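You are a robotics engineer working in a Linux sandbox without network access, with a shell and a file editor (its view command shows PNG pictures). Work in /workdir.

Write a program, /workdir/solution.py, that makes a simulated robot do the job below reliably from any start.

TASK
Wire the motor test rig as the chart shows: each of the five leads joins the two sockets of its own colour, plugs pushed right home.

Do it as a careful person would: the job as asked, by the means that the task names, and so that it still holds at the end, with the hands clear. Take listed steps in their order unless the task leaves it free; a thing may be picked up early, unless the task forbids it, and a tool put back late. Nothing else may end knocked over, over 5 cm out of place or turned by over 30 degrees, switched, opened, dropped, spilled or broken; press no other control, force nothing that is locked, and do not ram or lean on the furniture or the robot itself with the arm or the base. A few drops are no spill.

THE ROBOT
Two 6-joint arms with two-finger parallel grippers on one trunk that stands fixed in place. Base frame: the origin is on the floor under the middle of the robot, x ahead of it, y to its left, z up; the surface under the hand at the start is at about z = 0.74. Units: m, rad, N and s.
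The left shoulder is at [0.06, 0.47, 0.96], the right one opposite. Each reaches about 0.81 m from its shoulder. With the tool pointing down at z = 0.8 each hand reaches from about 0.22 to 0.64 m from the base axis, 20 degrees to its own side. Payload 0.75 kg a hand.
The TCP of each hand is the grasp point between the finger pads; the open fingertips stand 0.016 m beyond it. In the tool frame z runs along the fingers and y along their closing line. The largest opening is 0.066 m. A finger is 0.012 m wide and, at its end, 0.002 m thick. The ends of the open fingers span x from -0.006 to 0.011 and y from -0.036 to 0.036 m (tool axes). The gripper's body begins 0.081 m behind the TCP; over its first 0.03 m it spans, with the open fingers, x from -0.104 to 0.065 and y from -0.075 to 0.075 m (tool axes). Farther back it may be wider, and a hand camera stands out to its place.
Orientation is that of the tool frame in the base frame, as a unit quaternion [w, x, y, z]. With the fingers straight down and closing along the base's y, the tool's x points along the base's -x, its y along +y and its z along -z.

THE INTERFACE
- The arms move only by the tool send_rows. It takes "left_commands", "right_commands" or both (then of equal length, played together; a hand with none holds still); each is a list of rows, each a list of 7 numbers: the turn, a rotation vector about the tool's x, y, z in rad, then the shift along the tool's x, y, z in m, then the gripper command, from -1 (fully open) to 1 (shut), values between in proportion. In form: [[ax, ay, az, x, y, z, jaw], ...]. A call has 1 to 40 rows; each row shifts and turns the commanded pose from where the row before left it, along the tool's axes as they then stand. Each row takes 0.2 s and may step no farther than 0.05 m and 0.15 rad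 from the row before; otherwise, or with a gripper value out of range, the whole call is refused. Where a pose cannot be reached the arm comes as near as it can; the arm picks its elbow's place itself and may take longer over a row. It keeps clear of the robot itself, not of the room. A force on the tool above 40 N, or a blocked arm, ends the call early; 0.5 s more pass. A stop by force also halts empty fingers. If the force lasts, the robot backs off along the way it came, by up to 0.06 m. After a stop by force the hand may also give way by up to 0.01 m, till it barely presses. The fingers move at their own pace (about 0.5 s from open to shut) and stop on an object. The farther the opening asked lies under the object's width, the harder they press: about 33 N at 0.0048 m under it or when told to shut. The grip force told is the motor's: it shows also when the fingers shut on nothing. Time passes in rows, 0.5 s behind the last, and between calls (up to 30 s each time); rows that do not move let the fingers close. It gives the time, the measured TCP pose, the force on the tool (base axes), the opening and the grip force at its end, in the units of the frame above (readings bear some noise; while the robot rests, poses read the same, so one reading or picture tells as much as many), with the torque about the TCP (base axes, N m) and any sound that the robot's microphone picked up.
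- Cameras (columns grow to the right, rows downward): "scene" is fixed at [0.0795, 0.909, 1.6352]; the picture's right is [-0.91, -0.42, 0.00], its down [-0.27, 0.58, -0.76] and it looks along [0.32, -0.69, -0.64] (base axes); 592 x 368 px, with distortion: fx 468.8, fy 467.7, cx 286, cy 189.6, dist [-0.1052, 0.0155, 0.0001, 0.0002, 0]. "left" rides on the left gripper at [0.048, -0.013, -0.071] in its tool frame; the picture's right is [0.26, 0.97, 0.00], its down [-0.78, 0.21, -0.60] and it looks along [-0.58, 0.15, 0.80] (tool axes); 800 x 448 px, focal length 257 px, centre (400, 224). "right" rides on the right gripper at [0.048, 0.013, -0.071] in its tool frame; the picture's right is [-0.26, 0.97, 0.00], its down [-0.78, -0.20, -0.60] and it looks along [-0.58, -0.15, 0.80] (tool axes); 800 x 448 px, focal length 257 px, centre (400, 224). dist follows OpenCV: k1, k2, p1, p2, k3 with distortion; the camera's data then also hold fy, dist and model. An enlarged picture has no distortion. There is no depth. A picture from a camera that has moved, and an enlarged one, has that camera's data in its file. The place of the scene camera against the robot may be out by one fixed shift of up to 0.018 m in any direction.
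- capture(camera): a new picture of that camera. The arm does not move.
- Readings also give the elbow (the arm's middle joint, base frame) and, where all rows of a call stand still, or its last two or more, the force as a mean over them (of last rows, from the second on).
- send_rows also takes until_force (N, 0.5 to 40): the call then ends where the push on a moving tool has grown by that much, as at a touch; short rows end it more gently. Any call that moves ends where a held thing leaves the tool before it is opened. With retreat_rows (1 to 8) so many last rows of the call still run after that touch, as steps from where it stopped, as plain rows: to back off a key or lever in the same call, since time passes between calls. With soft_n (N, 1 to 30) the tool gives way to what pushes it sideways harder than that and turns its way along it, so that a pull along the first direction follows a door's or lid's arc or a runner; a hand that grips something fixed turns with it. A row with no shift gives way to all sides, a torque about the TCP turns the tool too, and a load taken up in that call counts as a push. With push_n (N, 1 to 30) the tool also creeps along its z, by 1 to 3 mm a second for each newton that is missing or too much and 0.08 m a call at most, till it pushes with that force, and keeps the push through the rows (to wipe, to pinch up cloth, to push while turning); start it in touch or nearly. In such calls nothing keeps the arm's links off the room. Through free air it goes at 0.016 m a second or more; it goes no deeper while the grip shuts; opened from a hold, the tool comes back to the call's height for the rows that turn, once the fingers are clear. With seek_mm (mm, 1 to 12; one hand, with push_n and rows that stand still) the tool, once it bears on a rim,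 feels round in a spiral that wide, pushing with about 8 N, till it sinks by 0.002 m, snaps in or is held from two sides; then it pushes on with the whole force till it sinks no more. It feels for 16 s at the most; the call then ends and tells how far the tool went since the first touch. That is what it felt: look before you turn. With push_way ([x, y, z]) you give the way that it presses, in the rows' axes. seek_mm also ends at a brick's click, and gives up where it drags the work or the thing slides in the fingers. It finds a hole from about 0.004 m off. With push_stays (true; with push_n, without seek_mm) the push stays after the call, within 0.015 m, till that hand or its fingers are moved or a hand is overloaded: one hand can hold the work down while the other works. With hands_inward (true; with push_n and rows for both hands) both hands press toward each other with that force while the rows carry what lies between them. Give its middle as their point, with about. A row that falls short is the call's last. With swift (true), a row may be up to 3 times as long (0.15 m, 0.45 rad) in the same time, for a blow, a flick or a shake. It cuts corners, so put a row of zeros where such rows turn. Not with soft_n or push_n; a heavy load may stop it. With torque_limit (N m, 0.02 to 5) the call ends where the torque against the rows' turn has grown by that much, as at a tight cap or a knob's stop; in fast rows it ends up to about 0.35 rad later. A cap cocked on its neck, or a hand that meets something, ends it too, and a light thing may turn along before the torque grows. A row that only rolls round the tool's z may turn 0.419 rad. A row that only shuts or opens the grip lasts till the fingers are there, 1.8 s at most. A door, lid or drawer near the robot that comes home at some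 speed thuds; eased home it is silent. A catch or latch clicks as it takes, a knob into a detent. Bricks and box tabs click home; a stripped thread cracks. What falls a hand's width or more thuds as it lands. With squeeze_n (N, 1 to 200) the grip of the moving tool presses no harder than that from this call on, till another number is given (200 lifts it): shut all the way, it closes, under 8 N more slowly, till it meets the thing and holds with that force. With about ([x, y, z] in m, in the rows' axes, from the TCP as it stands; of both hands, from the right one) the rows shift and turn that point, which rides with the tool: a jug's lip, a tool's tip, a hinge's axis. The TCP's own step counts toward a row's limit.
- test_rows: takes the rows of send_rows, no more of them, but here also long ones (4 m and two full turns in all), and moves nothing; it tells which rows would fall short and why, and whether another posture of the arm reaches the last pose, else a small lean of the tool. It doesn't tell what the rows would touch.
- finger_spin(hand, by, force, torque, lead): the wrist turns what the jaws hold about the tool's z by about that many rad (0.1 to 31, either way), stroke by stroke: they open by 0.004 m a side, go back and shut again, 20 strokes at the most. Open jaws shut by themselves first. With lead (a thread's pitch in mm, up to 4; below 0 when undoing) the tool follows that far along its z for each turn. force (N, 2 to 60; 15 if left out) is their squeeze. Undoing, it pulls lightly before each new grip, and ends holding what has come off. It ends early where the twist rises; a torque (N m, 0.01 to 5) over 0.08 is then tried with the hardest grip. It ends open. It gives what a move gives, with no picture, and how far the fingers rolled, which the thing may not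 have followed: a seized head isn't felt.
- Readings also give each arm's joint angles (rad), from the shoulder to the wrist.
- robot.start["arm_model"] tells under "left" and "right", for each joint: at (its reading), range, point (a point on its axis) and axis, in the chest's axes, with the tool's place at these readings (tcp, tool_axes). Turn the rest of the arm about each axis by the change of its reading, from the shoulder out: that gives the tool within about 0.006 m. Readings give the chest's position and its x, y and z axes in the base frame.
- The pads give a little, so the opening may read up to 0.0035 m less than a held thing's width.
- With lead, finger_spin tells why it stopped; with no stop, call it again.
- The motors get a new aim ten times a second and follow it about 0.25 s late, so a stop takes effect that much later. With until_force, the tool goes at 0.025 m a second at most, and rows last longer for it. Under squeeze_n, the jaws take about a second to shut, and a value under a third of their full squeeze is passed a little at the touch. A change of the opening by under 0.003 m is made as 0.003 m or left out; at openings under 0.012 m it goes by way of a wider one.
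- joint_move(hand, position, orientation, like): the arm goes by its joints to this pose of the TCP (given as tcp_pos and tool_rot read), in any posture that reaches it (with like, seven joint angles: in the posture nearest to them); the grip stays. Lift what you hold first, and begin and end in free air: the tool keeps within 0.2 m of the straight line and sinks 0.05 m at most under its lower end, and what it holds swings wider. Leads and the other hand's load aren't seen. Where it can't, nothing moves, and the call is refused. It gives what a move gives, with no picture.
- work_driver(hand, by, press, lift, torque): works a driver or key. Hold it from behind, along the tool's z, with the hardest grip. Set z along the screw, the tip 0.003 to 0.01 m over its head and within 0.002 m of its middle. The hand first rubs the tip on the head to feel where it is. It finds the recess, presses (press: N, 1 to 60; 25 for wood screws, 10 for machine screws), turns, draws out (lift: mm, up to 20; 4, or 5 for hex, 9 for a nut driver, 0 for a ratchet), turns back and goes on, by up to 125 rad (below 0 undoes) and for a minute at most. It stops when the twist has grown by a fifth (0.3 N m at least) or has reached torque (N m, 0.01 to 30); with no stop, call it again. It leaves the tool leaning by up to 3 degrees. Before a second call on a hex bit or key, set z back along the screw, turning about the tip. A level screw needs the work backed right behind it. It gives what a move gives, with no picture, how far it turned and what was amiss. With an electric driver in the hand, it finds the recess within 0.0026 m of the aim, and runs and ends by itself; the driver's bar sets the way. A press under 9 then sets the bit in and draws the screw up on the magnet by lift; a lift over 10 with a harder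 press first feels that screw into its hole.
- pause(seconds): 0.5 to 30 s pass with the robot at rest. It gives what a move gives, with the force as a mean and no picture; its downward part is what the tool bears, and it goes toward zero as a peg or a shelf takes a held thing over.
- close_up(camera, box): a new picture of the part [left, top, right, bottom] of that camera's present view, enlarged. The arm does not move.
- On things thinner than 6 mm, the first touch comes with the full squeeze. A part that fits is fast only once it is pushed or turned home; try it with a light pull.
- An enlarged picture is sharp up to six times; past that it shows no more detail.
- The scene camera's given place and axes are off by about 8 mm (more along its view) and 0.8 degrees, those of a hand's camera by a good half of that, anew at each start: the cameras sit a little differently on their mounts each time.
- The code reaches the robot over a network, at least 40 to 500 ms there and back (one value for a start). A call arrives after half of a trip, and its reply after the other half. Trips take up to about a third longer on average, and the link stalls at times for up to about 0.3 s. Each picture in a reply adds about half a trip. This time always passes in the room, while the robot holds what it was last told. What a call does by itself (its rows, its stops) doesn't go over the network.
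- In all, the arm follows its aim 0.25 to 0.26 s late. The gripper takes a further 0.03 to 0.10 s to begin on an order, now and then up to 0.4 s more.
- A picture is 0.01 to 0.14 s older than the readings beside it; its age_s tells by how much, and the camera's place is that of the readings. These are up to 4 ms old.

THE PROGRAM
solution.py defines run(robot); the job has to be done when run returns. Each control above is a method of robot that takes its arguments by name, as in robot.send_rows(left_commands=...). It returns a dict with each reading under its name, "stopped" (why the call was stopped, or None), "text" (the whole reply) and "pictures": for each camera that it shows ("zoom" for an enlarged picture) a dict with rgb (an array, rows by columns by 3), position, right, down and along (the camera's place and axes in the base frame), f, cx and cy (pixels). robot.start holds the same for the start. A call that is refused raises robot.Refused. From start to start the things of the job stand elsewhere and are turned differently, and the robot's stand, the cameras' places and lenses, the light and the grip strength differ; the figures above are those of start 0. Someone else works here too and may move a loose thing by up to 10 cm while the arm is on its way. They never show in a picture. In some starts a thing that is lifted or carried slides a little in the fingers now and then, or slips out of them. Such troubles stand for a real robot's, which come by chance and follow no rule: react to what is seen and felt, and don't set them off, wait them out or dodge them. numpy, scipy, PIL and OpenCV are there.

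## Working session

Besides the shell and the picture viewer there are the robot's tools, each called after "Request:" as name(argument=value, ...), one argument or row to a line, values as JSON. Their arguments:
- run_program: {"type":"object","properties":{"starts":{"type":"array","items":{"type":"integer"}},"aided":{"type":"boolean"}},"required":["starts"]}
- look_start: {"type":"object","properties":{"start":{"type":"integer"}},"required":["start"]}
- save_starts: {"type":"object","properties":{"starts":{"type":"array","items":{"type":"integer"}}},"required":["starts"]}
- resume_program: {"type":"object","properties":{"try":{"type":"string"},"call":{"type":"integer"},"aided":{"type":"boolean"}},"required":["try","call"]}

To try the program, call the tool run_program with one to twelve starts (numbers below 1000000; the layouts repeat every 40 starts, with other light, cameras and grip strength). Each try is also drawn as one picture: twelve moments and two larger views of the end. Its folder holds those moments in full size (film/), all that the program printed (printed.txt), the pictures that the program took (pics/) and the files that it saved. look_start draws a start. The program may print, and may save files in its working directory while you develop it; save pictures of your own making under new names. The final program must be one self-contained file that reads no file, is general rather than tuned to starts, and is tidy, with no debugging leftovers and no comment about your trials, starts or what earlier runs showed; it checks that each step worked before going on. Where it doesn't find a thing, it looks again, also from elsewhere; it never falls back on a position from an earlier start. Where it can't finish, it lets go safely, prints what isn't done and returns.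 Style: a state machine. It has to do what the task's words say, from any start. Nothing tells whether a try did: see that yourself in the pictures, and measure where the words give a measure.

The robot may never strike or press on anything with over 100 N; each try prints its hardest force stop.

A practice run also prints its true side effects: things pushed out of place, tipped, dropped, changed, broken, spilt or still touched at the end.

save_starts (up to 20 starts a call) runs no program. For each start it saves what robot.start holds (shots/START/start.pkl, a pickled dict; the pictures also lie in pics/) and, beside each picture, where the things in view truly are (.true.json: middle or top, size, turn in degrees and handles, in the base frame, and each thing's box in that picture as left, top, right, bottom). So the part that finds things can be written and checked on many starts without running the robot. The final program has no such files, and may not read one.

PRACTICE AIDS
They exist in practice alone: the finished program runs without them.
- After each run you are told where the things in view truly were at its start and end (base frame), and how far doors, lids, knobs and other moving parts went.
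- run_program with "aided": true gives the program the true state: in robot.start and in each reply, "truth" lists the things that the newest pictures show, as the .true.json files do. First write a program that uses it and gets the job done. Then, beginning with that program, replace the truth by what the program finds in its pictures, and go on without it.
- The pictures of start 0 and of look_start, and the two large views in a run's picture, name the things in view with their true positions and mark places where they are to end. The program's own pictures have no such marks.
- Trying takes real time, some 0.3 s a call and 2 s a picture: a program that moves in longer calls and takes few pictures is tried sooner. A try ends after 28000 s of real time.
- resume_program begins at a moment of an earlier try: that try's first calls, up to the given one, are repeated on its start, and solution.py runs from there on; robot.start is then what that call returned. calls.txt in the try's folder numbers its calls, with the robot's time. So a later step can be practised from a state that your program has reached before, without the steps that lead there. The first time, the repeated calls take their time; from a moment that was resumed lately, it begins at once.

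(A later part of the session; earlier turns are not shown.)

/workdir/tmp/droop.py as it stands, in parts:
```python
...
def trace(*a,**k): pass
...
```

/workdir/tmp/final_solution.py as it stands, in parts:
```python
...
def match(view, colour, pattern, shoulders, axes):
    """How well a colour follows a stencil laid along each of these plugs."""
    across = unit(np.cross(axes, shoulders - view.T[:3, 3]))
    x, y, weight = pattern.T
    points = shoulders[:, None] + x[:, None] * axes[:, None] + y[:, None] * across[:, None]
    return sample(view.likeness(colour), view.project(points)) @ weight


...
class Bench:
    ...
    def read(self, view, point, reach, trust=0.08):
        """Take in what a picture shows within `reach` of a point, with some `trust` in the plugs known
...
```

```bash
cd /workdir && diff <(sed -n '/def push/,/def regrip/p' tmp/src_028/80_job.py) <(sed -n '/def push/,/def regrip/p' src/80_job.py); cat > tmp/pushes.py <<'E'
import glob,re,numpy as np,collections
P=[]
for f in sorted(glob.glob('runs/0[23]*/trace.txt')):
    if int(f[5:8])<21: continue
    cur=None
    for l in open(f).read().split('\n'):
        if re.match(r'\.\d+ PUSH',l): cur=dict(f=f[5:-10],steps=[],stop=False,snap=False); P.append(cur)
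        elif cur is not None:
            m=re.match(r'\.(\d+)\s+bear (\d+) ([-\d.]+) ([-\d.]+) ([-\d.]+) (\d+)',l)
            if m: cur['steps'].append((int(m.group(2)),float(m.group(3)),int(m.group(6)))); cur['call']=m.group(1)
            elif 'STOP' in l and 'limit' in l: cur['stop']=True
            elif re.match(r'\d+\s+push',l): cur['snap']='snap' in l; cur=None
print(len(P),'pushes; stops',sum(p['stop'] for p in P))
print(collections.Counter((len(p['steps']),p['snap']) for p in P))
by=collections.defaultdict(lambda:[0,0])
for p in P:
    by[p['f'][:3]][0]+=1; by[p['f'][:3]][1]+=p['stop']
print(dict(by))
for p in P:
    if p['stop'] or len(p['steps'])>5: print(p['f'],p.get('call'),'STOP' if p['stop'] else '','snap' if p['snap'] else '-',' '.join(f"{'R' if a>1 else ''}{b:.0f}/{c}" for a,b,c in p['steps']))
E
python3 tmp/pushes.py
```

```text
903 pushes; stops 16
Counter({(4, True): 530, (5, True): 137, (6, True): 117, (5, False): 57, (3, True): 39, (10, False): 8, (6, False): 7, (7, False): 2, (8, False): 1, (9, False): 1, (10, True): 1, (4, False): 1, (1, True): 1, (7, True): 1})
{'021': [123, 5], '022': [124, 1], '023': [124, 1], '026': [100, 1], '027': [99, 4], '029': [11, 0], '033': [78, 0], '034': [121, 1], '036': [2, 0], '037': [121, 3]}
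021_start44 85  snap 8/21 9/24 9/23 9/30 9/31 R18/14
021_start44 429  snap 9/13 10/21 12/22 12/31 12/27 R18/17
021_start47 248  snap 9/21 10/23 10/24 11/32 11/33 R14/22
021_start47 270  - 14/10 15/20 15/26 15/31 15/30 R16/22 R17/24 R17/22 R17/21 R19/20
021_start47 597 STOP - 6/18 10/9 10/38 10/25 10/38 R12/13
021_start47 607 STOP - 9/11 10/13 10/17 10/33 10/37 R11/11
021_start47 617 STOP - 5/7 7/11 8/34 8/37 8/26 R8/10
021_start52 356  snap 5/12 9/12 11/20 12/24 12/30 R17/18
021_start58 228  snap 5/20 8/8 10/25 11/24 11/32 R16/14
021_start58 418 STOP - 5/28 5/29 7/32 7/34 7/32 R10/15
021_start60 184  snap 5/15 9/14 11/25 12/30 12/22 R18/20
021_start60 328  - 14/17 14/15 14/19 14/19 14/34 R18/18 R20/18 R20/19 R20/16 R26/19
021_start62 328  snap 5/16 8/14 10/19 11/25 14/24 R17/26
021_start62 392  snap 8/5 11/31 12/35 12/33 13/25 R16/12
021_start67 182  snap 7/18 10/11 10/17 10/25 10/29 R22/14
021_start67 304  snap 5/21 10/20 11/26 12/26 13/27 R17/26
021_start67 676  snap 9/11 9/22 9/25 10/26 10/28 R17/17
021_start67 784  snap 6/13 11/17 12/26 12/26 12/28 R19/17
021_start67 948  snap 5/13 10/16 10/23 11/23 12/28 R17/17
021_start67 1034  snap 5/14 10/18 11/27 12/27 12/27 R18/16
021_start89 118  snap 4/13 6/18 9/17 9/25 10/29 R16/17
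021_start89 437  snap 6/17 8/17 10/24 10/33 10/33 R16/15
021_start89 566  snap 7/21 11/22 12/28 13/22 13/30 R18/18
021_start95 176  snap 7/19 11/21 12/29 13/32 13/34 R18/13
021_start95 381  snap 6/14 10/16 12/26 13/28 13/32 R18/14
021_start95 439 STOP - 6/19 8/22 10/24 11/26 12/37 R15/12 R15/23 R15/27
021_start95 508  snap 8/15 9/21 10/21 10/25 11/26 R16/19
022_start106 165  snap 7/18 12/19 14/25 16/31 16/36 R16/19
022_start106 187  - 14/7 16/13 16/19 16/25 16/27 R16/22 R17/23 R17/26 R17/26 R18/23
022_start107 581  snap 6/14 10/18 12/22 13/27 14/28 R20/20
022_start107 725  - 13/18 15/17 15/27 15/28 15/29 R21/17 R23/21
022_start40 146  snap 9/25 10/18 12/36 12/36 12/34 R18/13
022_start40 427  snap 4/14 8/15 9/23 10/30 10/29 R16/17
022_start41 478  snap 8/13 9/19 9/22 10/31 10/26 R17/16
022_start42 428  snap 5/19 9/18 11/28 12/32 12/33 R17/11
022_start42 558 STOP - 16/27 16/27 16/30 16/32 16/33 R16/19 R17/26 R17/35 R17/29
022_start43 254  snap 6/12 8/16 9/19 10/26 10/28 R15/17
022_start43 291  snap 6/17 9/14 11/28 12/31 12/28 R17/23
022_start45 328  snap 5/14 9/14 11/20 11/23 12/28 R17/16
022_start46 374  snap 5/13 9/12 11/20 12/22 12/26 R17/16
022_start48 81  snap 8/12 8/26 9/26 10/29 11/32 R17/16
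022_start53 117  snap 5/13 6/14 11/14 13/21 16/21 R18/21
022_start53 384  snap 5/13 7/17 10/17 11/27 12/31 R18/13
022_start53 596  snap 5/18 8/19 8/30 9/31 9/31 R16/20
022_start54 274  snap 9/24 11/25 12/37 12/35 12/31 R16/8
022_start54 447  snap 6/17 8/17 10/26 12/29 13/32 R18/16
022_start66 520  snap 6/10 11/14 12/22 13/26 14/28 R18/21
023_start146 156  snap 5/13 10/15 12/23 12/27 12/29 R17/24
023_start146 297  snap 9/14 11/19 12/26 12/29 12/28 R17/22
023_start147 145  snap 4/12 8/9 9/21 10/23 11/29 R15/18
023_start147 205  snap 4/15 8/15 10/23 10/27 10/26 R16/18
023_start57 112  snap 7/12 9/21 10/28 11/31 12/33 R15/17
023_start57 134  - 13/22 13/21 14/25 14/28 14/31 R15/29 R16/29 R15/34 R15/33 R16/22
023_start57 155  - 14/21 14/27 15/29 15/28 15/30 R16/18 R16/24 R16/35 R16/24 R19/21
023_start59 506  snap 4/16 7/12 9/26 10/24 11/33 R16/17
023_start63 184  snap 9/17 11/26 11/32 11/32 12/31 R18/14
023_start63 203  - 15/15 15/25 15/27 16/26 16/31 R22/18 R28/22
023_start64 192  snap 4/11 6/15 10/10 11/29 11/32 R18/17
023_start64 477  snap 5/18 9/16 11/26 12/32 12/23 R17/23
023_start64 517  snap 8/20 10/28 10/30 10/28 12/17 R18/14
023_start65 90  snap 9/14 10/23 11/25 12/28 12/31 R17/19
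023_start65 254  snap 3/13 5/12 9/17 11/20 12/28 R17/17
023_start65 413  snap 6/10 7/9 9/21 9/24 9/29 R12/18 R15/19 R16/18 R16/18 R20/12
023_start65 436  - 15/13 15/24 15/20 15/24 15/30 R16/22 R18/20 R18/27 R18/20 R18/25
023_start65 508  snap 5/15 9/11 9/21 9/25 9/31 R17/19
023_start68 170  snap 8/11 10/19 12/20 12/31 12/25 R17/23
023_start68 381 STOP snap 8/20 8/29 8/21 9/25 10/30 R18/17
023_start82 404  snap 4/15 8/18 10/28 11/25 12/35 R17/13
023_start90 328  snap 6/7 10/17 10/28 11/27 12/30 R18/16
023_start90 467  snap 6/9 9/13 10/23 12/23 13/28 R21/13
023_start91 411  snap 6/17 9/14 12/20 13/30 13/31 R17/14
023_start93 275  snap 7/15 8/24 8/27 8/27 9/29 R15/18
023_start93 379  snap 8/16 9/28 9/27 9/33 9/27 R16/15
026_start18 504 STOP snap 8/21 8/30 8/27 8/26 9/23 R15/18
026_start29 289  snap 8/16 9/29 9/32 9/31 9/29 R16/12
026_start30 315  snap 4/12 6/13 10/16 12/20 12/29 R18/19
026_start42 302  snap 5/23 8/20 9/24 9/35 9/32 R15/12
026_start42 339  snap 7/11 8/21 9/22 9/32 9/32 R15/14
026_start44 85  snap 9/19 9/27 9/28 9/27 9/27 R19/17
026_start44 433  snap 9/11 9/21 10/24 10/25 11/25 R16/18
026_start44 472  snap 8/11 9/22 9/23 10/23 11/25 R18/21
026_start56 120  snap 5/17 8/15 9/26 10/26 11/29 R16/14
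026_start70 430  snap 5/12 9/14 10/23 11/18 12/26 R19/14
027_start32 260  snap 5/11 9/19 10/26 11/29 12/27 R17/16
027_start32 367  snap 3/13 7/9 8/17 9/23 10/27 R15/18
027_start32 888  snap 4/13 8/17 10/26 10/25 11/23 R18/15
027_start32 960 STOP - 17/26 17/28 17/23 18/32
027_start36 682  snap 4/20 4/18 5/20 6/23 6/29 R18/13
027_start56 133  snap 5/19 8/22 9/30 9/34 9/26 R17/11
027_start56 202  snap 4/17 8/16 8/27 9/24 10/30 R18/16
027_start56 232  - 13/17 14/24 15/30 15/34 15/26 R22/11
027_start56 506  snap 6/14 10/19 11/25 12/28 12/32 R18/17
027_start70 240  - 14/14 15/23 15/21 15/25 15/32 R16/27 R16/24 R17/21 R16/25 R19/22
027_start70 484  - 14/14 16/22 16/28 16/29 16/29 R16/20 R17/26 R17/20 R17/29 R18/20
027_start70 633 STOP - 6/14 10/18 10/27 11/29 11/30 R12/24
027_start70 642 STOP - 10/27 11/29 11/23 11/25 11/23
027_start70 651 STOP - 10/15 10/12 10/20 10/22 10/29
027_start70 668  snap 9/20 9/14 10/14 11/25 12/23 R18/23
029_start4027 112  snap 8/11 8/17 10/23 10/21 11/27 R16/16
033_start110 349  snap 5/14 9/15 11/26 12/28 12/28 R19/16
033_start130 616  snap 5/17 10/17 10/27 11/24 13/33 R17/15
033_start227 295  snap 10/17 12/22 13/29 13/20 14/28 R18/22
033_start267 338  snap 6/11 11/8 11/27 12/22 12/17 R18/16
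033_start267 376  snap 6/14 10/13 10/23 11/27 12/27 R18/16
033_start267 412  snap 5/11 8/14 10/26 11/27 11/24 R17/16
033_start4027 462  snap 8/12 9/22 9/20 10/21 11/31 R20/17
033_start4027 587  snap 7/18 9/29 9/23 10/23 10/26 R16/14
033_start4027 657  snap 5/17 9/13 10/22 11/23 12/29 R17/16
033_start84 85  snap 4/22 5/16 9/23 10/31 10/32 R16/19
033_start84 208  snap 4/11 5/12 9/16 10/24 10/27 R17/15
034_start129 370  snap 6/14 10/15 11/22 12/29 13/28 R18/19
034_start129 728  snap 9/9 10/23 10/25 11/26 12/33 R17/17
034_start130 214  snap 6/15 10/14 11/27 12/28 12/31 R18/16
034_start130 252  snap 6/12 10/13 11/25 11/29 11/32 R19/13
034_start130 326  snap 6/16 10/15 11/27 11/26 13/29 R18/16
034_start130 429  snap 6/18 8/14 11/22 12/24 12/27 R18/18
034_start130 476  snap 6/12 10/12 12/20 13/26 14/29 R19/17
034_start135 372  snap 4/15 8/15 9/25 10/27 11/33 R16/16
034_start138 244 STOP - 8/16 10/29 11/36 11/25 11/18
034_start138 254  snap 10/17 12/31 13/34 13/29 15/10 R20/15
034_start186 575  - 4/10 8/14 9/21 10/23 12/26 R22/12
034_start307 173  snap 6/18 9/20 9/28 10/29 10/30 R16/17
034_start307 284  snap 6/14 10/13 12/28 12/24 12/32 R18/14
034_start347 288  snap 6/12 10/13 10/22 10/19 10/22 R18/16 R22/17
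034_start347 362  snap 4/15 9/12 11/22 12/25 12/28 R17/18
034_start347 561  snap 6/13 10/11 12/25 12/27 13/28 R18/18
034_start387 815  snap 7/15 12/18 13/27 13/30 13/25 R25/14
037_start5001 268  snap 4/13 5/15 9/15 11/23 12/17 R16/20
037_start5001 307  snap 9/14 9/26 9/27 10/23 10/30 R16/17
037_start5002 277  snap 8/18 8/27 8/30 8/30 9/23 R18/14
037_start5002 412  snap 7/13 9/24 10/27 11/26 12/34 R16/14
037_start5007 510  snap 9/17 12/29 13/32 14/33 16/20 R19/12
037_start5011 304  snap 6/12 8/19 8/26 9/30 10/27 R17/15
037_start5011 413  snap 5/10 9/17 11/25 12/28 12/28 R18/18
037_start5014 332  snap 5/15 8/11 10/18 11/28 12/26 R18/17
037_start5017 352 STOP snap 5/18 9/22 14/19
037_start5019 311  snap 4/10 6/10 9/14 10/26 10/32 R18/14
037_start5019 374 STOP snap 6/16 6/16 6/16 8/21 10/29 R25/11
037_start5020 417  snap 5/21 8/18 8/28 9/32 9/32 R16/17
037_start5022 469  snap 6/15 10/14 12/24 13/22 13/29 R18/15
037_start5022 563 STOP snap 8/27 9/32 9/33 10/28 10/14 R15/13
037_start5022 682  snap 8/17 8/28 8/28 8/28 9/28 R20/15
037_start5022 728  snap 8/14 10/24 11/30 11/27 12/33 R21/13
```

Request:
run_program(
  starts=[6024,6025,6026,6027,6028,6029,6030,6031,6032,6033,6034,6035],
)

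```text
start 6024: the program ran to its end; ended at 1309 s after 669 calls; force stops 0; side effects: none; picture: runs/039_start6024/film.png
truly, at the start (base frame, m): blue lead middle [0.355, -0.103, 0.742]; blue plug middle [0.305, 0.059, 0.745], turned 18.0 degrees; blue plug middle [0.404, -0.264, 0.745], turned 16.0 degrees; red lead middle [0.384, 0.128, 0.742]; red plug middle [0.397, 0.296, 0.745], turned -158.0 degrees; red plug middle [0.373, -0.039, 0.745], turned -11.0 degrees; green lead middle [0.395, -0.01, 0.742]; green plug middle [0.391, 0.158, 0.745], turned -176.0 degrees; green plug middle [0.384, -0.178, 0.745], turned 0.0 degrees; black lead middle [0.516, 0.19, 0.742]; black plug middle [0.51, 0.359, 0.745], turned -179.0 degrees; black plug middle [0.524, 0.021, 0.745], turned 3.0 degrees; yellow lead middle [0.482, 0.062, 0.742]; yellow plug middle [0.474, 0.23, 0.745], turned -179.0 degrees; yellow plug middle [0.492, -0.107, 0.745], turned 58.0 degrees
truly, at the end (base frame, m): blue lead middle [0.478, -0.066, 0.769]; blue plug middle [0.534, 0.065, 0.778], turned -89.0 degrees; blue plug middle [0.534, -0.186, 0.778], turned -84.0 degrees; red lead middle [0.45, 0.189, 0.763]; red plug middle [0.534, 0.271, 0.778], turned -69.0 degrees; red plug middle [0.534, 0.106, 0.778], turned 95.0 degrees; green lead middle [0.47, -0.103, 0.764]; green plug middle [0.534, -0.017, 0.778], turned 90.0 degrees; green plug middle [0.534, -0.145, 0.778], turned 106.0 degrees; black lead middle [0.446, 0.183, 0.759]; black plug middle [0.534, 0.23, 0.778], turned 87.0 degrees; black plug middle [0.534, 0.147, 0.778], turned -84.0 degrees; yellow lead middle [0.463, -0.063, 0.768]; yellow plug middle [0.534, 0.024, 0.778], turned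 -89.0 degrees; yellow plug middle [0.534, -0.104, 0.778], turned -91.0 degrees; clutch nut middle [0.36, -0.52, 0.746], turned -90.0 degrees

start 6025: the program ran to its end; ended at 887 s after 484 calls; force stops 0; side effects: none; picture: runs/039_start6025/film.png
truly, at the start (base frame, m): blue lead middle [0.285, 0.012, 0.742]; blue plug middle [0.283, 0.181, 0.745], turned 1.0 degrees; blue plug middle [0.286, -0.157, 0.745], turned 0.0 degrees; red lead middle [0.304, 0.132, 0.742]; red plug middle [0.289, 0.301, 0.745], turned 179.0 degrees; red plug middle [0.32, -0.036, 0.745], turned 7.0 degrees; green lead middle [0.378, -0.061, 0.742]; green plug middle [0.361, 0.107, 0.745], turned -174.0 degrees; green plug middle [0.396, -0.229, 0.745], turned 7.0 degrees; black lead middle [0.41, 0.11, 0.742]; black plug middle [0.436, 0.277, 0.745], turned 170.0 degrees; black plug middle [0.394, -0.058, 0.745], turned 0.0 degrees; yellow lead middle [0.457, -0.047, 0.742]; yellow plug middle [0.466, 0.122, 0.745], turned 176.0 degrees; yellow plug middle [0.45, -0.216, 0.745], turned -2.0 degrees; wiring chart middle [0.695, 0.054, 0.873], turned -89.0 degrees
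truly, at the end (base frame, m): blue lead middle [0.426, -0.063, 0.775]; blue plug middle [0.484, 0.065, 0.778], turned -89.0 degrees; blue plug middle [0.484, -0.186, 0.778], turned -69.0 degrees; red lead middle [0.4, 0.189, 0.766]; red plug middle [0.484, 0.271, 0.778], turned 94.0 degrees; red plug middle [0.484, 0.106, 0.778], turned -88.0 degrees; green lead middle [0.397, -0.081, 0.762]; green plug middle [0.484, -0.017, 0.778], turned -90.0 degrees; green plug middle [0.484, -0.145, 0.778], turned -115.0 degrees; black lead middle [0.395, 0.194, 0.761]; black plug middle [0.484, 0.23, 0.778], turned 117.0 degrees; black plug middle [0.484, 0.147, 0.778], turned -90.0 degrees; yellow lead middle [0.397, -0.039, 0.76]; yellow plug middle [0.484, 0.024, 0.778], turned -89.0 degrees; yellow plug middle [0.484, -0.104, 0.778], turned 92.0 degrees; clutch nut middle [0.31, -0.52, 0.746], turned -90.0 degrees

start 6026: the program ran to its end; ended at 1468 s after 776 calls; force stops 0; side effects: none; picture: runs/039_start6026/film.png
truly, at the start (base frame, m): blue lead middle [0.261, 0.04, 0.742]; blue plug middle [0.279, 0.208, 0.745], turned -5.0 degrees; blue plug middle [0.243, -0.128, 0.745], turned -6.0 degrees; red lead middle [0.386, 0.072, 0.744]; red plug middle [0.348, 0.236, 0.745], turned 178.0 degrees; red plug middle [0.423, -0.091, 0.745], turned 10.0 degrees; green lead middle [0.32, -0.166, 0.742]; green plug middle [0.29, 0.001, 0.745], turned -170.0 degrees; green plug middle [0.351, -0.332, 0.745], turned 11.0 degrees; black lead middle [0.375, 0.092, 0.742]; black plug middle [0.402, 0.258, 0.745], turned 177.0 degrees; black plug middle [0.348, -0.074, 0.745], turned -13.0 degrees; yellow lead middle [0.438, -0.155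, 0.742]; yellow plug middle [0.441, 0.014, 0.745], turned 11.0 degrees; yellow plug middle [0.441, -0.324, 0.745], turned 168.0 degrees; wiring chart middle [0.647, -0.067, 0.873], turned -90.0 degrees
truly, at the end (base frame, m): blue lead middle [0.375, -0.162, 0.775]; blue plug middle [0.434, -0.035, 0.778], turned -90.0 degrees; blue plug middle [0.434, -0.286, 0.778], turned -89.0 degrees; red lead middle [0.35, 0.088, 0.766]; red plug middle [0.434, 0.171, 0.778], turned -104.0 degrees; red plug middle [0.434, 0.006, 0.778], turned 91.0 degrees; green lead middle [0.347, -0.18, 0.762]; green plug middle [0.434, -0.117, 0.778], turned 73.0 degrees; green plug middle [0.434, -0.245, 0.778], turned 92.0 degrees; black lead middle [0.347, 0.085, 0.759]; black plug middle [0.434, 0.13, 0.778], turned 84.0 degrees; black plug middle [0.434, 0.047, 0.778], turned -26.0 degrees; yellow lead middle [0.347, -0.143, 0.758]; yellow plug middle [0.434, -0.076, 0.778], turned -91.0 degrees; yellow plug middle [0.434, -0.204, 0.778], turned 119.0 degrees; scrap tray middle [0.4, -0.525, 0.751], turned -90.0 degrees

start 6027: the program ran to its end; ended at 1116 s after 602 calls; force stops 0; side effects: none; picture: runs/039_start6027/film.png
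truly, at the start (base frame, m): blue plug middle [0.219, 0.092, 0.745], turned -3.0 degrees; red lead middle [0.251, 0.056, 0.742]; red plug middle [0.224, 0.223, 0.745], turned -177.0 degrees; red plug middle [0.278, -0.111, 0.745], turned 11.0 degrees; green lead middle [0.391, -0.156, 0.742]; green plug middle [0.417, 0.011, 0.745], turned 173.0 degrees; green plug middle [0.366, -0.323, 0.745], turned -6.0 degrees; black lead middle [0.375, 0.022, 0.743]; black plug middle [0.344, 0.188, 0.745], turned -170.0 degrees; black plug middle [0.407, -0.144, 0.746], turned -79.0 degrees; yellow lead middle [0.335, -0.078, 0.743]; yellow plug middle [0.387, 0.083, 0.746], turned -101.0 degrees; yellow plug middle [0.283, -0.239, 0.745], turned -16.0 degrees; wiring chart middle [0.645, -0.086, 0.873], turned -90.0 degrees
truly, at the end (base frame, m): blue lead middle [0.378, -0.164, 0.774]; blue plug middle [0.434, -0.035, 0.778], turned -89.0 degrees; blue plug middle [0.434, -0.286, 0.778], turned -90.0 degrees; red lead middle [0.348, 0.089, 0.771]; red plug middle [0.434, 0.171, 0.778], turned -90.0 degrees; red plug middle [0.434, 0.006, 0.778], turned -90.0 degrees; green lead middle [0.364, -0.162, 0.757]; green plug middle [0.434, -0.117, 0.778], turned 96.0 degrees; green plug middle [0.434, -0.245, 0.778], turned -90.0 degrees; black lead middle [0.345, 0.087, 0.766]; black plug middle [0.434, 0.13, 0.778], turned 90.0 degrees; black plug middle [0.434, 0.047, 0.778], turned 90.0 degrees; yellow lead middle [0.349, -0.153, 0.757]; yellow plug middle [0.434, -0.076, 0.778], turned -33.0 degrees; yellow plug middle [0.434, -0.204, 0.778], turned -104.0 degrees; scrap tray middle [0.4, -0.525, 0.751], turned -90.0 degrees

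start 6028: the program ran to its end; ended at 1333 s after 752 calls; force stops 1, the hardest at 40 N; side effects: none; picture: runs/039_start6028/film.png
truly, at the start (base frame, m): blue lead middle [0.348, -0.118, 0.742]; blue plug middle [0.34, 0.051, 0.745], turned 4.0 degrees; blue plug middle [0.357, -0.286, 0.745], turned 3.0 degrees; red lead middle [0.5, 0.083, 0.743]; red plug middle [0.524, 0.249, 0.745], turned 49.0 degrees; red plug middle [0.491, -0.087, 0.745], turned -1.0 degrees; green lead middle [0.525, 0.008, 0.742]; green plug middle [0.521, 0.177, 0.746], turned 100.0 degrees; green plug middle [0.531, -0.161, 0.745], turned 32.0 degrees; black lead middle [0.412, 0.071, 0.742]; black plug middle [0.401, 0.24, 0.745], turned -177.0 degrees; black plug middle [0.425, -0.097, 0.745], turned 5.0 degrees; yellow lead middle [0.479, -0.026, 0.742]; yellow plug middle [0.476, 0.143, 0.745], turned 180.0 degrees; yellow plug middle [0.482, -0.195, 0.745], turned 2.0 degrees; scrap tray middle [0.5, -0.475, 0.751], turned -90.0 degrees
truly, at the end (base frame, m): blue lead middle [0.477, -0.113, 0.775]; blue plug middle [0.534, 0.015, 0.778], turned 91.0 degrees; blue plug middle [0.534, -0.236, 0.778], turned -99.0 degrees; red lead middle [0.451, 0.148, 0.766]; red plug middle [0.534, 0.22, 0.778], turned -90.0 degrees; red plug middle [0.534, 0.056, 0.778], turned 89.0 degrees; green lead middle [0.451, -0.121, 0.761]; green plug middle [0.534, -0.067, 0.778], turned 89.0 degrees; green plug middle [0.534, -0.195, 0.778], turned 174.0 degrees; black lead middle [0.445, 0.142, 0.761]; black plug middle [0.534, 0.18, 0.778], turned 90.0 degrees; black plug middle [0.534, 0.097, 0.778], turned 91.0 degrees; yellow lead middle [0.45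, -0.079, 0.759]; yellow plug middle [0.534, -0.026, 0.778], turned -90.0 degrees; yellow plug middle [0.534, -0.154, 0.778], turned -103.0 degrees; clutch nut middle [0.36, -0.57, 0.746], turned -90.0 degrees
push: stopped in row 2 (left hand): the force on the tool passed its limit at 40 N (the readings are from after the stop); the commanded pose is now the measured one
fetch: stopped in row 10 (left hand): the force on the tool changed by as much as was asked; the commanded pose now lies on the row's line, as far along as the tool got

start 6029: the program ran to its end; ended at 874 s after 518 calls; force stops 0; side effects: none; picture: runs/039_start6029/film.png
truly, at the start (base frame, m): blue lead middle [0.308, 0.172, 0.742]; blue plug middle [0.313, 0.341, 0.745], turned -1.0 degrees; blue plug middle [0.302, 0.003, 0.745], turned -2.0 degrees; red lead middle [0.492, 0.223, 0.743]; red plug middle [0.44, 0.385, 0.745], turned 178.0 degrees; red plug middle [0.51, 0.055, 0.745], turned 37.0 degrees; green lead middle [0.371, 0.054, 0.742]; green plug middle [0.401, 0.221, 0.745], turned 170.0 degrees; green plug middle [0.343, -0.112, 0.745], turned -9.0 degrees; black lead middle [0.437, 0.141, 0.742]; black plug middle [0.443, 0.31, 0.745], turned 177.0 degrees; black plug middle [0.432, -0.028, 0.745], turned -1.0 degrees; yellow lead middle [0.459, 0.044, 0.742]; yellow plug middle [0.474, 0.212, 0.745], turned 173.0 degrees; yellow plug middle [0.445, -0.125, 0.745], turned -4.0 degrees; scrap tray middle [0.5, -0.375, 0.751], turned -90.0 degrees
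truly, at the end (base frame, m): blue lead middle [0.476, -0.013, 0.775]; blue plug middle [0.534, 0.115, 0.778], turned -92.0 degrees; blue plug middle [0.534, -0.136, 0.778], turned -94.0 degrees; red lead middle [0.48, 0.253, 0.756]; red plug middle [0.534, 0.321, 0.778], turned 90.0 degrees; red plug middle [0.534, 0.156, 0.778], turned 91.0 degrees; green lead middle [0.447, -0.031, 0.762]; green plug middle [0.534, 0.033, 0.778], turned -91.0 degrees; green plug middle [0.534, -0.095, 0.778], turned -89.0 degrees; black lead middle [0.445, 0.236, 0.761]; black plug middle [0.534, 0.28, 0.778], turned 90.0 degrees; black plug middle [0.534, 0.197, 0.778], turned -31.0 degrees; yellow lead middle [0.447, 0.009, 0.763]; yellow plug middle [0.534, 0.074, 0.778], turned 90.0 degrees; yellow plug middle [0.534, -0.054, 0.778], turned 90.0 degrees; clutch nut middle [0.36, -0.47, 0.746], turned -90.0 degrees

start 6030: the program ran to its end; ended at 765 s after 485 calls; force stops 0; side effects: none; picture: runs/039_start6030/film.png
truly, at the start (base frame, m): blue lead middle [0.258, -0.149, 0.743]; blue plug middle [0.249, 0.019, 0.746], turned -85.0 degrees; blue plug middle [0.265, -0.318, 0.745], turned -161.0 degrees; red lead middle [0.264, 0.043, 0.743]; red plug middle [0.266, 0.212, 0.745], turned -168.0 degrees; red plug middle [0.263, -0.125, 0.746], turned -89.0 degrees; green lead middle [0.312, -0.144, 0.742]; green plug middle [0.313, 0.025, 0.745], turned 180.0 degrees; green plug middle [0.312, -0.313, 0.745], turned 1.0 degrees; black lead middle [0.339, 0.002, 0.742]; black plug middle [0.345, 0.171, 0.745], turned 177.0 degrees; black plug middle [0.334, -0.167, 0.745], turned 10.0 degrees; yellow lead middle [0.397, 0.017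, 0.742]; yellow plug middle [0.379, 0.185, 0.745], turned -175.0 degrees; yellow plug middle [0.416, -0.151, 0.745], turned 7.0 degrees; wiring chart middle [0.645, -0.01, 0.873], turned -90.0 degrees
truly, at the end (base frame, m): blue lead middle [0.376, -0.11, 0.772]; blue plug middle [0.434, 0.015, 0.778], turned 90.0 degrees; blue plug middle [0.434, -0.236, 0.778], turned 90.0 degrees; red lead middle [0.351, 0.14, 0.766]; red plug middle [0.434, 0.221, 0.778], turned 90.0 degrees; red plug middle [0.434, 0.056, 0.778], turned 91.0 degrees; green lead middle [0.346, -0.131, 0.767]; green plug middle [0.434, -0.067, 0.778], turned -65.0 degrees; green plug middle [0.434, -0.195, 0.778], turned 90.0 degrees; black lead middle [0.348, 0.149, 0.763]; black plug middle [0.434, 0.18, 0.778], turned -77.0 degrees; black plug middle [0.434, 0.097, 0.778], turned -84.0 degrees; yellow lead middle [0.348, -0.088, 0.757]; yellow plug middle [0.434, -0.026, 0.778], turned -89.0 degrees; yellow plug middle [0.434, -0.154, 0.778], turned 101.0 degrees; scrap tray middle [0.4, -0.475, 0.751], turned -90.0 degrees

start 6031: the program ran to its end; ended at 848 s after 516 calls; force stops 0; side effects: none; picture: runs/039_start6031/film.png
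truly, at the start (base frame, m): blue lead middle [0.344, -0.145, 0.742]; blue plug middle [0.351, 0.024, 0.745], turned -2.0 degrees; blue plug middle [0.338, -0.313, 0.745], turned -2.0 degrees; red lead middle [0.386, 0.004, 0.742]; red plug middle [0.407, 0.17, 0.745], turned -39.0 degrees; red plug middle [0.381, -0.164, 0.745], turned -1.0 degrees; green lead middle [0.413, -0.108, 0.742]; green plug middle [0.428, 0.06, 0.745], turned 163.0 degrees; green plug middle [0.408, -0.277, 0.745], turned 6.0 degrees; black lead middle [0.502, 0.002, 0.742]; black plug middle [0.472, 0.168, 0.745], turned -170.0 degrees; black plug middle [0.534, -0.164, 0.745], turned 11.0 degrees; yellow lead middle [0.485, -0.148, 0.742]; yellow plug middle [0.475, 0.02, 0.745], turned -178.0 degrees; yellow plug middle [0.496, -0.317, 0.745], turned 5.0 degrees
truly, at the end (base frame, m): blue lead middle [0.476, -0.163, 0.776]; blue plug middle [0.534, -0.035, 0.778], turned 93.0 degrees; blue plug middle [0.534, -0.286, 0.778], turned 90.0 degrees; red lead middle [0.45, 0.089, 0.765]; red plug middle [0.534, 0.171, 0.778], turned -63.0 degrees; red plug middle [0.534, 0.007, 0.778], turned 89.0 degrees; green lead middle [0.446, -0.18, 0.764]; green plug middle [0.534, -0.117, 0.778], turned 121.0 degrees; green plug middle [0.534, -0.245, 0.778], turned 91.0 degrees; black lead middle [0.445, 0.089, 0.761]; black plug middle [0.534, 0.13, 0.778], turned 67.0 degrees; black plug middle [0.534, 0.047, 0.778], turned -91.0 degrees; yellow lead middle [0.446, -0.141, 0.763]; yellow plug middle [0.534, -0.076, 0.778], turned 90.0 degrees; yellow plug middle [0.534, -0.204, 0.778], turned 90.0 degrees; clutch nut middle [0.36, -0.62, 0.746], turned -90.0 degrees

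start 6032: the program ran to its end; ended at 1040 s after 603 calls; force stops 1, the hardest at 40 N; side effects: none; picture: runs/039_start6032/film.png
truly, at the start (base frame, m): blue lead middle [0.318, -0.113, 0.742]; blue plug middle [0.292, 0.054, 0.745], turned 9.0 degrees; blue plug middle [0.344, -0.279, 0.745], turned -73.0 degrees; red lead middle [0.506, -0.201, 0.742]; red plug middle [0.532, -0.034, 0.745], turned 171.0 degrees; red plug middle [0.479, -0.368, 0.745], turned -9.0 degrees; green lead middle [0.5, -0.026, 0.742]; green plug middle [0.504, 0.143, 0.745], turned 178.0 degrees; green plug middle [0.498, -0.195, 0.745], turned 2.0 degrees; black lead middle [0.447, -0.033, 0.742]; black plug middle [0.454, 0.136, 0.745], turned 177.0 degrees; black plug middle [0.442, -0.202, 0.745], turned -1.0 degrees; yellow lead middle [0.492, -0.214, 0.743]; yellow plug middle [0.48, -0.046, 0.745], turned 175.0 degrees; yellow plug middle [0.52, -0.381, 0.745], turned 14.0 degrees
truly, at the end (base frame, m): blue lead middle [0.476, -0.213, 0.776]; blue plug middle [0.534, -0.085, 0.778], turned 91.0 degrees; blue plug middle [0.534, -0.336, 0.778], turned 90.0 degrees; red lead middle [0.449, 0.039, 0.771]; red plug middle [0.534, 0.121, 0.778], turned -90.0 degrees; red plug middle [0.534, -0.044, 0.778], turned -90.0 degrees; green lead middle [0.447, -0.231, 0.759]; green plug middle [0.534, -0.167, 0.778], turned -9.0 degrees; green plug middle [0.534, -0.295, 0.778], turned 90.0 degrees; black lead middle [0.446, 0.036, 0.76]; black plug middle [0.534, 0.08, 0.778], turned -90.0 degrees; black plug middle [0.534, -0.003, 0.778], turned -91.0 degrees; yellow lead middle [0.449, -0.193, 0.761]; yellow plug middle [0.534, -0.126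, 0.778], turned 89.0 degrees; yellow plug middle [0.534, -0.254, 0.778], turned 91.0 degrees; clutch nut middle [0.36, -0.67, 0.746], turned -90.0 degrees
push: stopped in row 2 (right hand): the force on the tool passed its limit at 40 N (the readings are from after the stop); the commanded pose is now the measured one

start 6033: the program ran to its end; ended at 1549 s after 842 calls; force stops 0; side effects: none; picture: runs/039_start6033/film.png
truly, at the start (base frame, m): blue lead middle [0.296, -0.085, 0.742]; blue plug middle [0.292, 0.084, 0.745], turned 4.0 degrees; blue plug middle [0.301, -0.254, 0.745], turned 1.0 degrees; red lead middle [0.304, 0.041, 0.742]; red plug middle [0.28, 0.209, 0.745], turned 173.0 degrees; red plug middle [0.312, -0.128, 0.745], turned 65.0 degrees; green lead middle [0.473, -0.038, 0.742]; green plug middle [0.489, 0.13, 0.745], turned 178.0 degrees; green plug middle [0.458, -0.206, 0.745], turned -5.0 degrees; black lead middle [0.438, 0.067, 0.743]; black plug middle [0.403, 0.233, 0.745], turned -175.0 degrees; black plug middle [0.483, -0.096, 0.746], turned -20.0 degrees; yellow lead middle [0.431, -0.023, 0.743]; yellow plug middle [0.439, 0.145, 0.746], turned -92.0 degrees; yellow plug middle [0.425, -0.193, 0.745], turned 2.0 degrees; wiring chart middle [0.695, -0.009, 0.873], turned -90.0 degrees
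truly, at the end (base frame, m): blue lead middle [0.426, -0.112, 0.777]; blue plug middle [0.484, -0.236, 0.778], turned 89.0 degrees; blue plug middle [0.484, 0.015, 0.778], turned 91.0 degrees; red lead middle [0.408, 0.161, 0.774]; red plug middle [0.483, 0.22, 0.778], turned -86.0 degrees; red plug middle [0.484, 0.056, 0.778], turned 92.0 degrees; green lead middle [0.401, -0.138, 0.758]; green plug middle [0.484, -0.067, 0.778], turned 89.0 degrees; green plug middle [0.484, -0.195, 0.778], turned -97.0 degrees; black lead middle [0.402, 0.147, 0.758]; black plug middle [0.484, 0.18, 0.778], turned 80.0 degrees; black plug middle [0.484, 0.097, 0.778], turned 97.0 degrees; yellow lead middle [0.437, -0.096, 0.762]; yellow plug middle [0.484, -0.154, 0.778], turned -85.0 degrees; yellow plug middle [0.484, -0.026, 0.778], turned 89.0 degrees; clutch nut middle [0.31, -0.57, 0.746], turned -90.0 degrees
fetch: stopped in row 8 (right hand): the force on the tool changed by as much as was asked; the commanded pose now lies on the row's line, as far along as the tool got

start 6034: the program ran to its end; ended at 881 s after 546 calls; force stops 0; side effects: none; picture: runs/039_start6034/film.png
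truly, at the start (base frame, m): blue lead middle [0.267, 0.005, 0.742]; blue plug middle [0.289, 0.173, 0.745], turned -7.0 degrees; blue plug middle [0.245, -0.163, 0.745], turned 64.0 degrees; red lead middle [0.348, 0.108, 0.742]; red plug middle [0.37, 0.276, 0.745], turned 156.0 degrees; red plug middle [0.334, -0.061, 0.745], turned 66.0 degrees; green lead middle [0.373, -0.072, 0.742]; green plug middle [0.358, 0.096, 0.745], turned -175.0 degrees; green plug middle [0.389, -0.241, 0.745], turned 6.0 degrees; black lead middle [0.449, -0.105, 0.742]; black plug middle [0.465, 0.063, 0.745], turned 167.0 degrees; black plug middle [0.432, -0.274, 0.745], turned 5.0 degrees; yellow lead middle [0.432, 0.031, 0.743]; yellow plug middle [0.408, 0.198, 0.745], turned -171.0 degrees; yellow plug middle [0.463, -0.135, 0.746], turned -1.0 degrees
truly, at the end (base frame, m): blue lead middle [0.426, -0.112, 0.775]; blue plug middle [0.484, 0.015, 0.778], turned -90.0 degrees; blue plug middle [0.484, -0.236, 0.778], turned -89.0 degrees; red lead middle [0.401, 0.137, 0.764]; red plug middle [0.484, 0.221, 0.778], turned -81.0 degrees; red plug middle [0.484, 0.056, 0.778], turned 94.0 degrees; green lead middle [0.397, -0.128, 0.761]; green plug middle [0.484, -0.067, 0.778], turned -92.0 degrees; green plug middle [0.484, -0.195, 0.778], turned -131.0 degrees; black lead middle [0.394, 0.14, 0.761]; black plug middle [0.484, 0.18, 0.778], turned -90.0 degrees; black plug middle [0.484, 0.097, 0.778], turned -90.0 degrees; yellow lead middle [0.397, -0.089, 0.76]; yellow plug middle [0.484, -0.026, 0.778], turned -90.0 degrees; yellow plug middle [0.484, -0.154, 0.778], turned 98.0 degrees; clutch nut middle [0.31, -0.57, 0.746], turned -90.0 degrees

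start 6035: the program ran to its end; ended at 1287 s after 755 calls; force stops 0; side effects: none; picture: runs/039_start6035/film.png
truly, at the start (base frame, m): blue lead middle [0.27, -0.203, 0.743]; blue plug middle [0.215, -0.043, 0.746], turned 15.0 degrees; blue plug middle [0.33, -0.361, 0.745], turned -158.0 degrees; red lead middle [0.24, -0.123, 0.743]; red plug middle [0.258, -0.291, 0.745], turned -136.0 degrees; green lead middle [0.43, -0.04, 0.742]; green plug middle [0.433, 0.129, 0.745], turned 179.0 degrees; green plug middle [0.429, -0.209, 0.745], turned 37.0 degrees; black lead middle [0.333, -0.03, 0.742]; black plug middle [0.34, 0.139, 0.745], turned 177.0 degrees; black plug middle [0.327, -0.199, 0.745], turned -1.0 degrees; yellow lead middle [0.384, -0.041, 0.742]; yellow plug middle [0.398, 0.127, 0.745], turned 174.0 degrees; yellow plug middle [0.372, -0.21, 0.745], turned 50.0 degrees; wiring chart middle [0.645, -0.096, 0.873], turned -90.0 degrees
truly, at the end (base frame, m): blue lead middle [0.375, -0.161, 0.773]; blue plug middle [0.434, -0.035, 0.778], turned -103.0 degrees; blue plug middle [0.434, -0.286, 0.778], turned 90.0 degrees; red lead middle [0.35, 0.091, 0.764]; red plug middle [0.434, 0.17, 0.778], turned -87.0 degrees; red plug middle [0.434, 0.006, 0.778], turned 87.0 degrees; green lead middle [0.38, -0.207, 0.767]; green plug middle [0.434, -0.117, 0.778], turned -90.0 degrees; green plug middle [0.434, -0.245, 0.778], turned 92.0 degrees; black lead middle [0.345, 0.093, 0.76]; black plug middle [0.434, 0.13, 0.778], turned 88.0 degrees; black plug middle [0.434, 0.047, 0.778], turned -90.0 degrees; yellow lead middle [0.353, -0.125, 0.758]; yellow plug middle [0.434, -0.076, 0.778], turned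 -90.0 degrees; yellow plug middle [0.434, -0.204, 0.778], turned -91.0 degrees; scrap tray middle [0.4, -0.525, 0.751], turned -90.0 degrees
```

```bash
cd /workdir && ls runs/039_start6033/pics/*.png | tail -32 | xargs -n1 basename | tr '\n' ' ' && python3 - <<'E'
import cv2,numpy as np,glob,os
fs=[f for f in sorted(glob.glob('runs/039_start6033/pics/*zoom.png'))][-15:]
ims=[]
for f in fs:
    im=cv2.imread(f); im=(255*(im/255.)**0.8).astype(np.uint8)
    im=cv2.resize(im,(520,291),interpolation=cv2.INTER_AREA); cv2.putText(im,os.path.basename(f),(3,14),0,0.5,(255,0,255),1); ims.append(im)
cv2.imwrite('tmp/a.png',np.vstack([np.hstack(ims[i:i+3]) for i in range(0,15,3)]))
E
```

```text
809_zoom.png 811_zoom.png 813_zoom.png 815_zoom.png 818_zoom.png 834_zoom.png 839_zoom.png 851_right.png 852_zoom.png 867_right.png 868_zoom.png 871_zoom.png 873_left.png 874_zoom.png 876_left.png 877_zoom.png 879_left.png 880_zoom.png 882_left.png 883_zoom.png 885_left.png 886_zoom.png 889_right.png 890_zoom.png 892_right.png 893_zoom.png 896_right.png 897_zoom.png 899_right.png 900_zoom.png 902_right.png 903_zoom.png 
```

View /workdir/tmp/a.png

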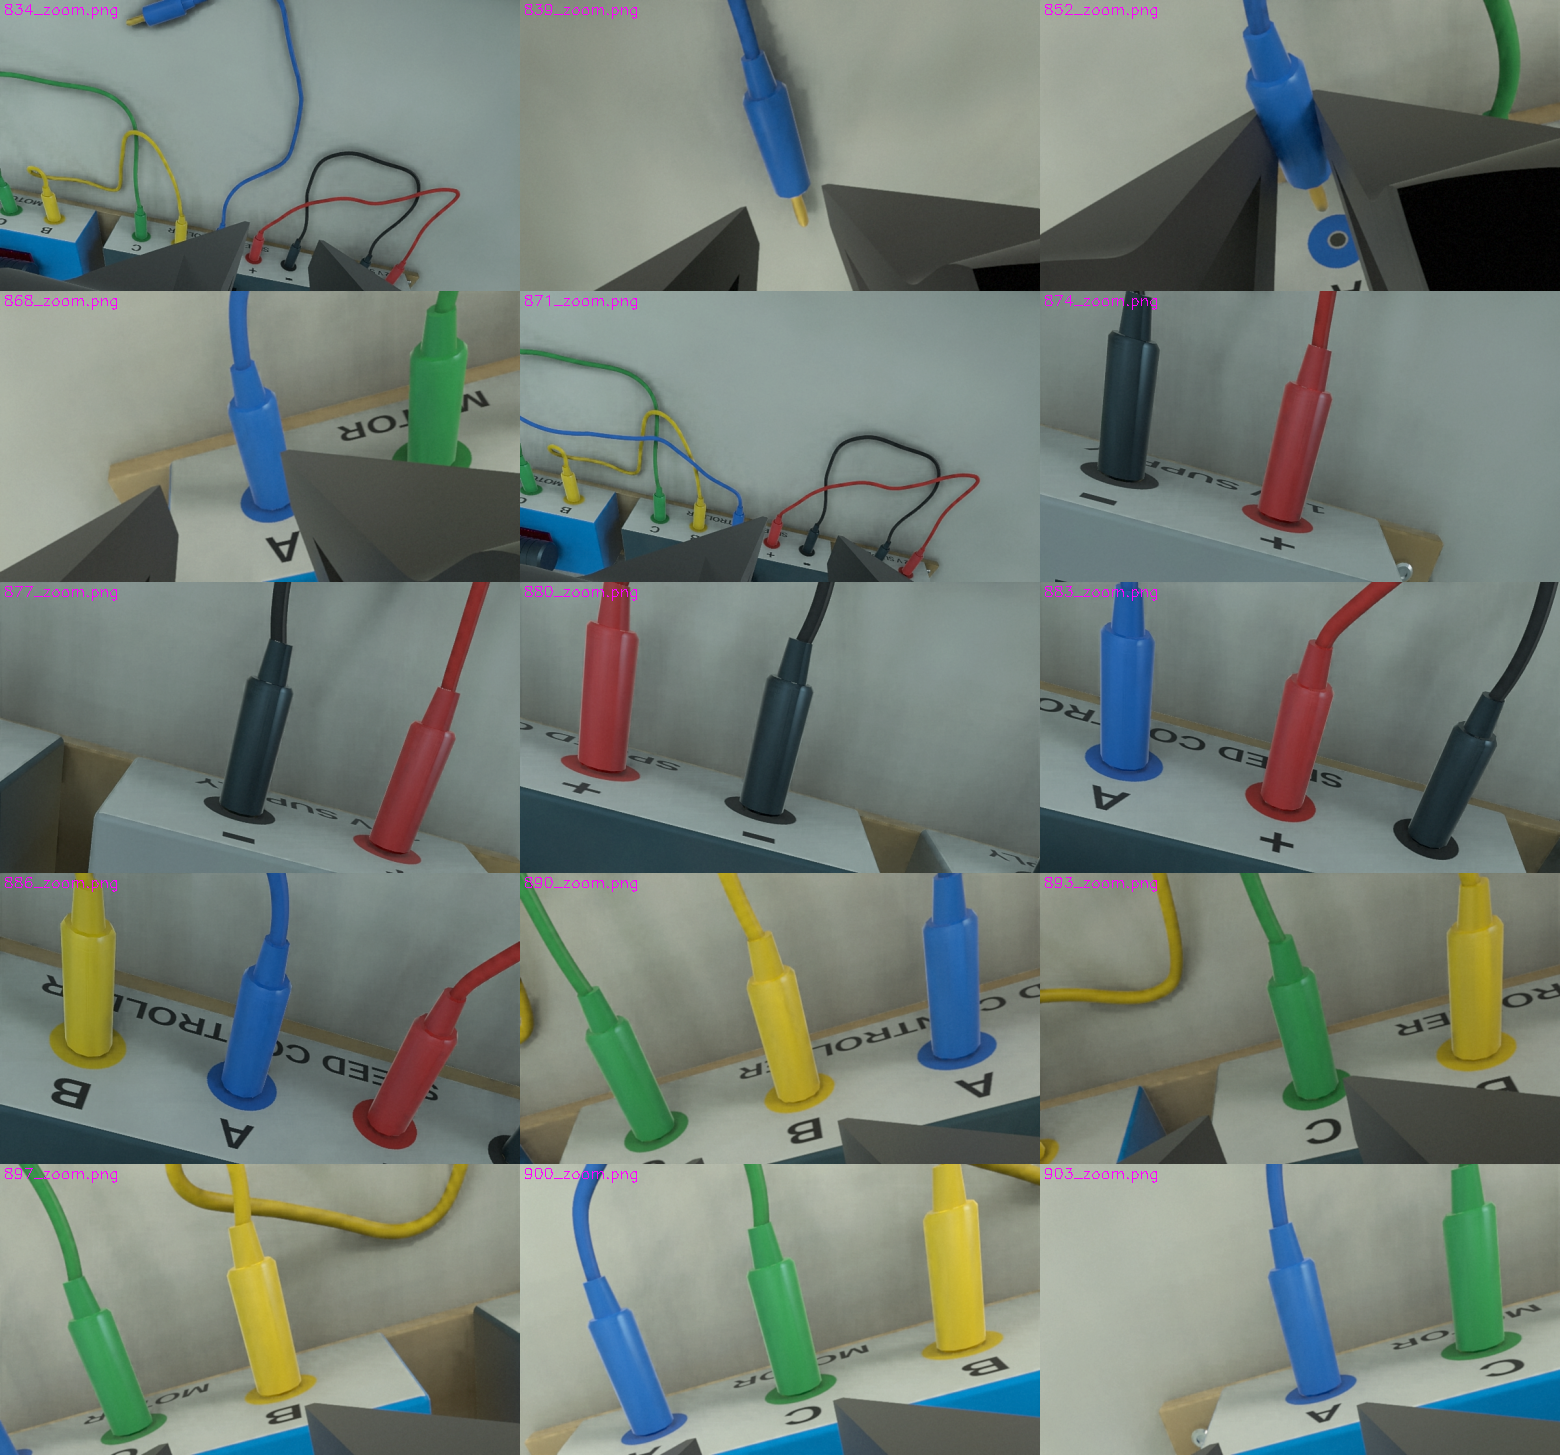

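```bash
cd /workdir && cmp solution.py tmp/final_solution.py && grep -n "#" solution.py | grep -v -- "----" | cut -c1-160; grep -n -i "start [0-9]\|trial\|debug\|truth\|earlier run\|aided" solution.py; tail -5 solution.py; python3 -m pyflakes solution.py 2>&1 | head -5
```

```text
310:# The finger on the tool's +y side, from its inner face, as two convex solids.
379:# The rig's frame has its origin in the middle socket, x into the panels, y to the left and z up.
394:# Outlines of the labels over the sockets, as (y, z) in mm.
561:# A plug's frame has its origin on the shoulder and x along the pin. Profiles are (x, radius).
850:# The front of the robot's body is a wall. The robot keeps the GUARDED outline of the open hand clear of it, but
851:# by its readings; the OUTLINE of the hand at work has to be clear of it in reality too.
1008:# Where to look for the rig at first: (how far to the arm's own side, heading in degrees, distance).
1323:            # A short end goes along stiffly. A long one trails or, if it is pushed, buckles to any side.
1493:# A plug is home if it is seen to stand out by less than HOME, with some SLACK for each further press it has had.
1499:# Ways to rock a plug that binds, as rows of a turn about the socket's mouth and a force.
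1506:# A way to go on with a plug. It is `cramped` if the hand has hardly room or reach for it, `tangled` if other
1507:# leads would catch on it. With `relay` it is laid down on the way.
            self.station.park(arm)


def run(robot):
    Job(robot).run()
python3.13: No module named pyflakes
```

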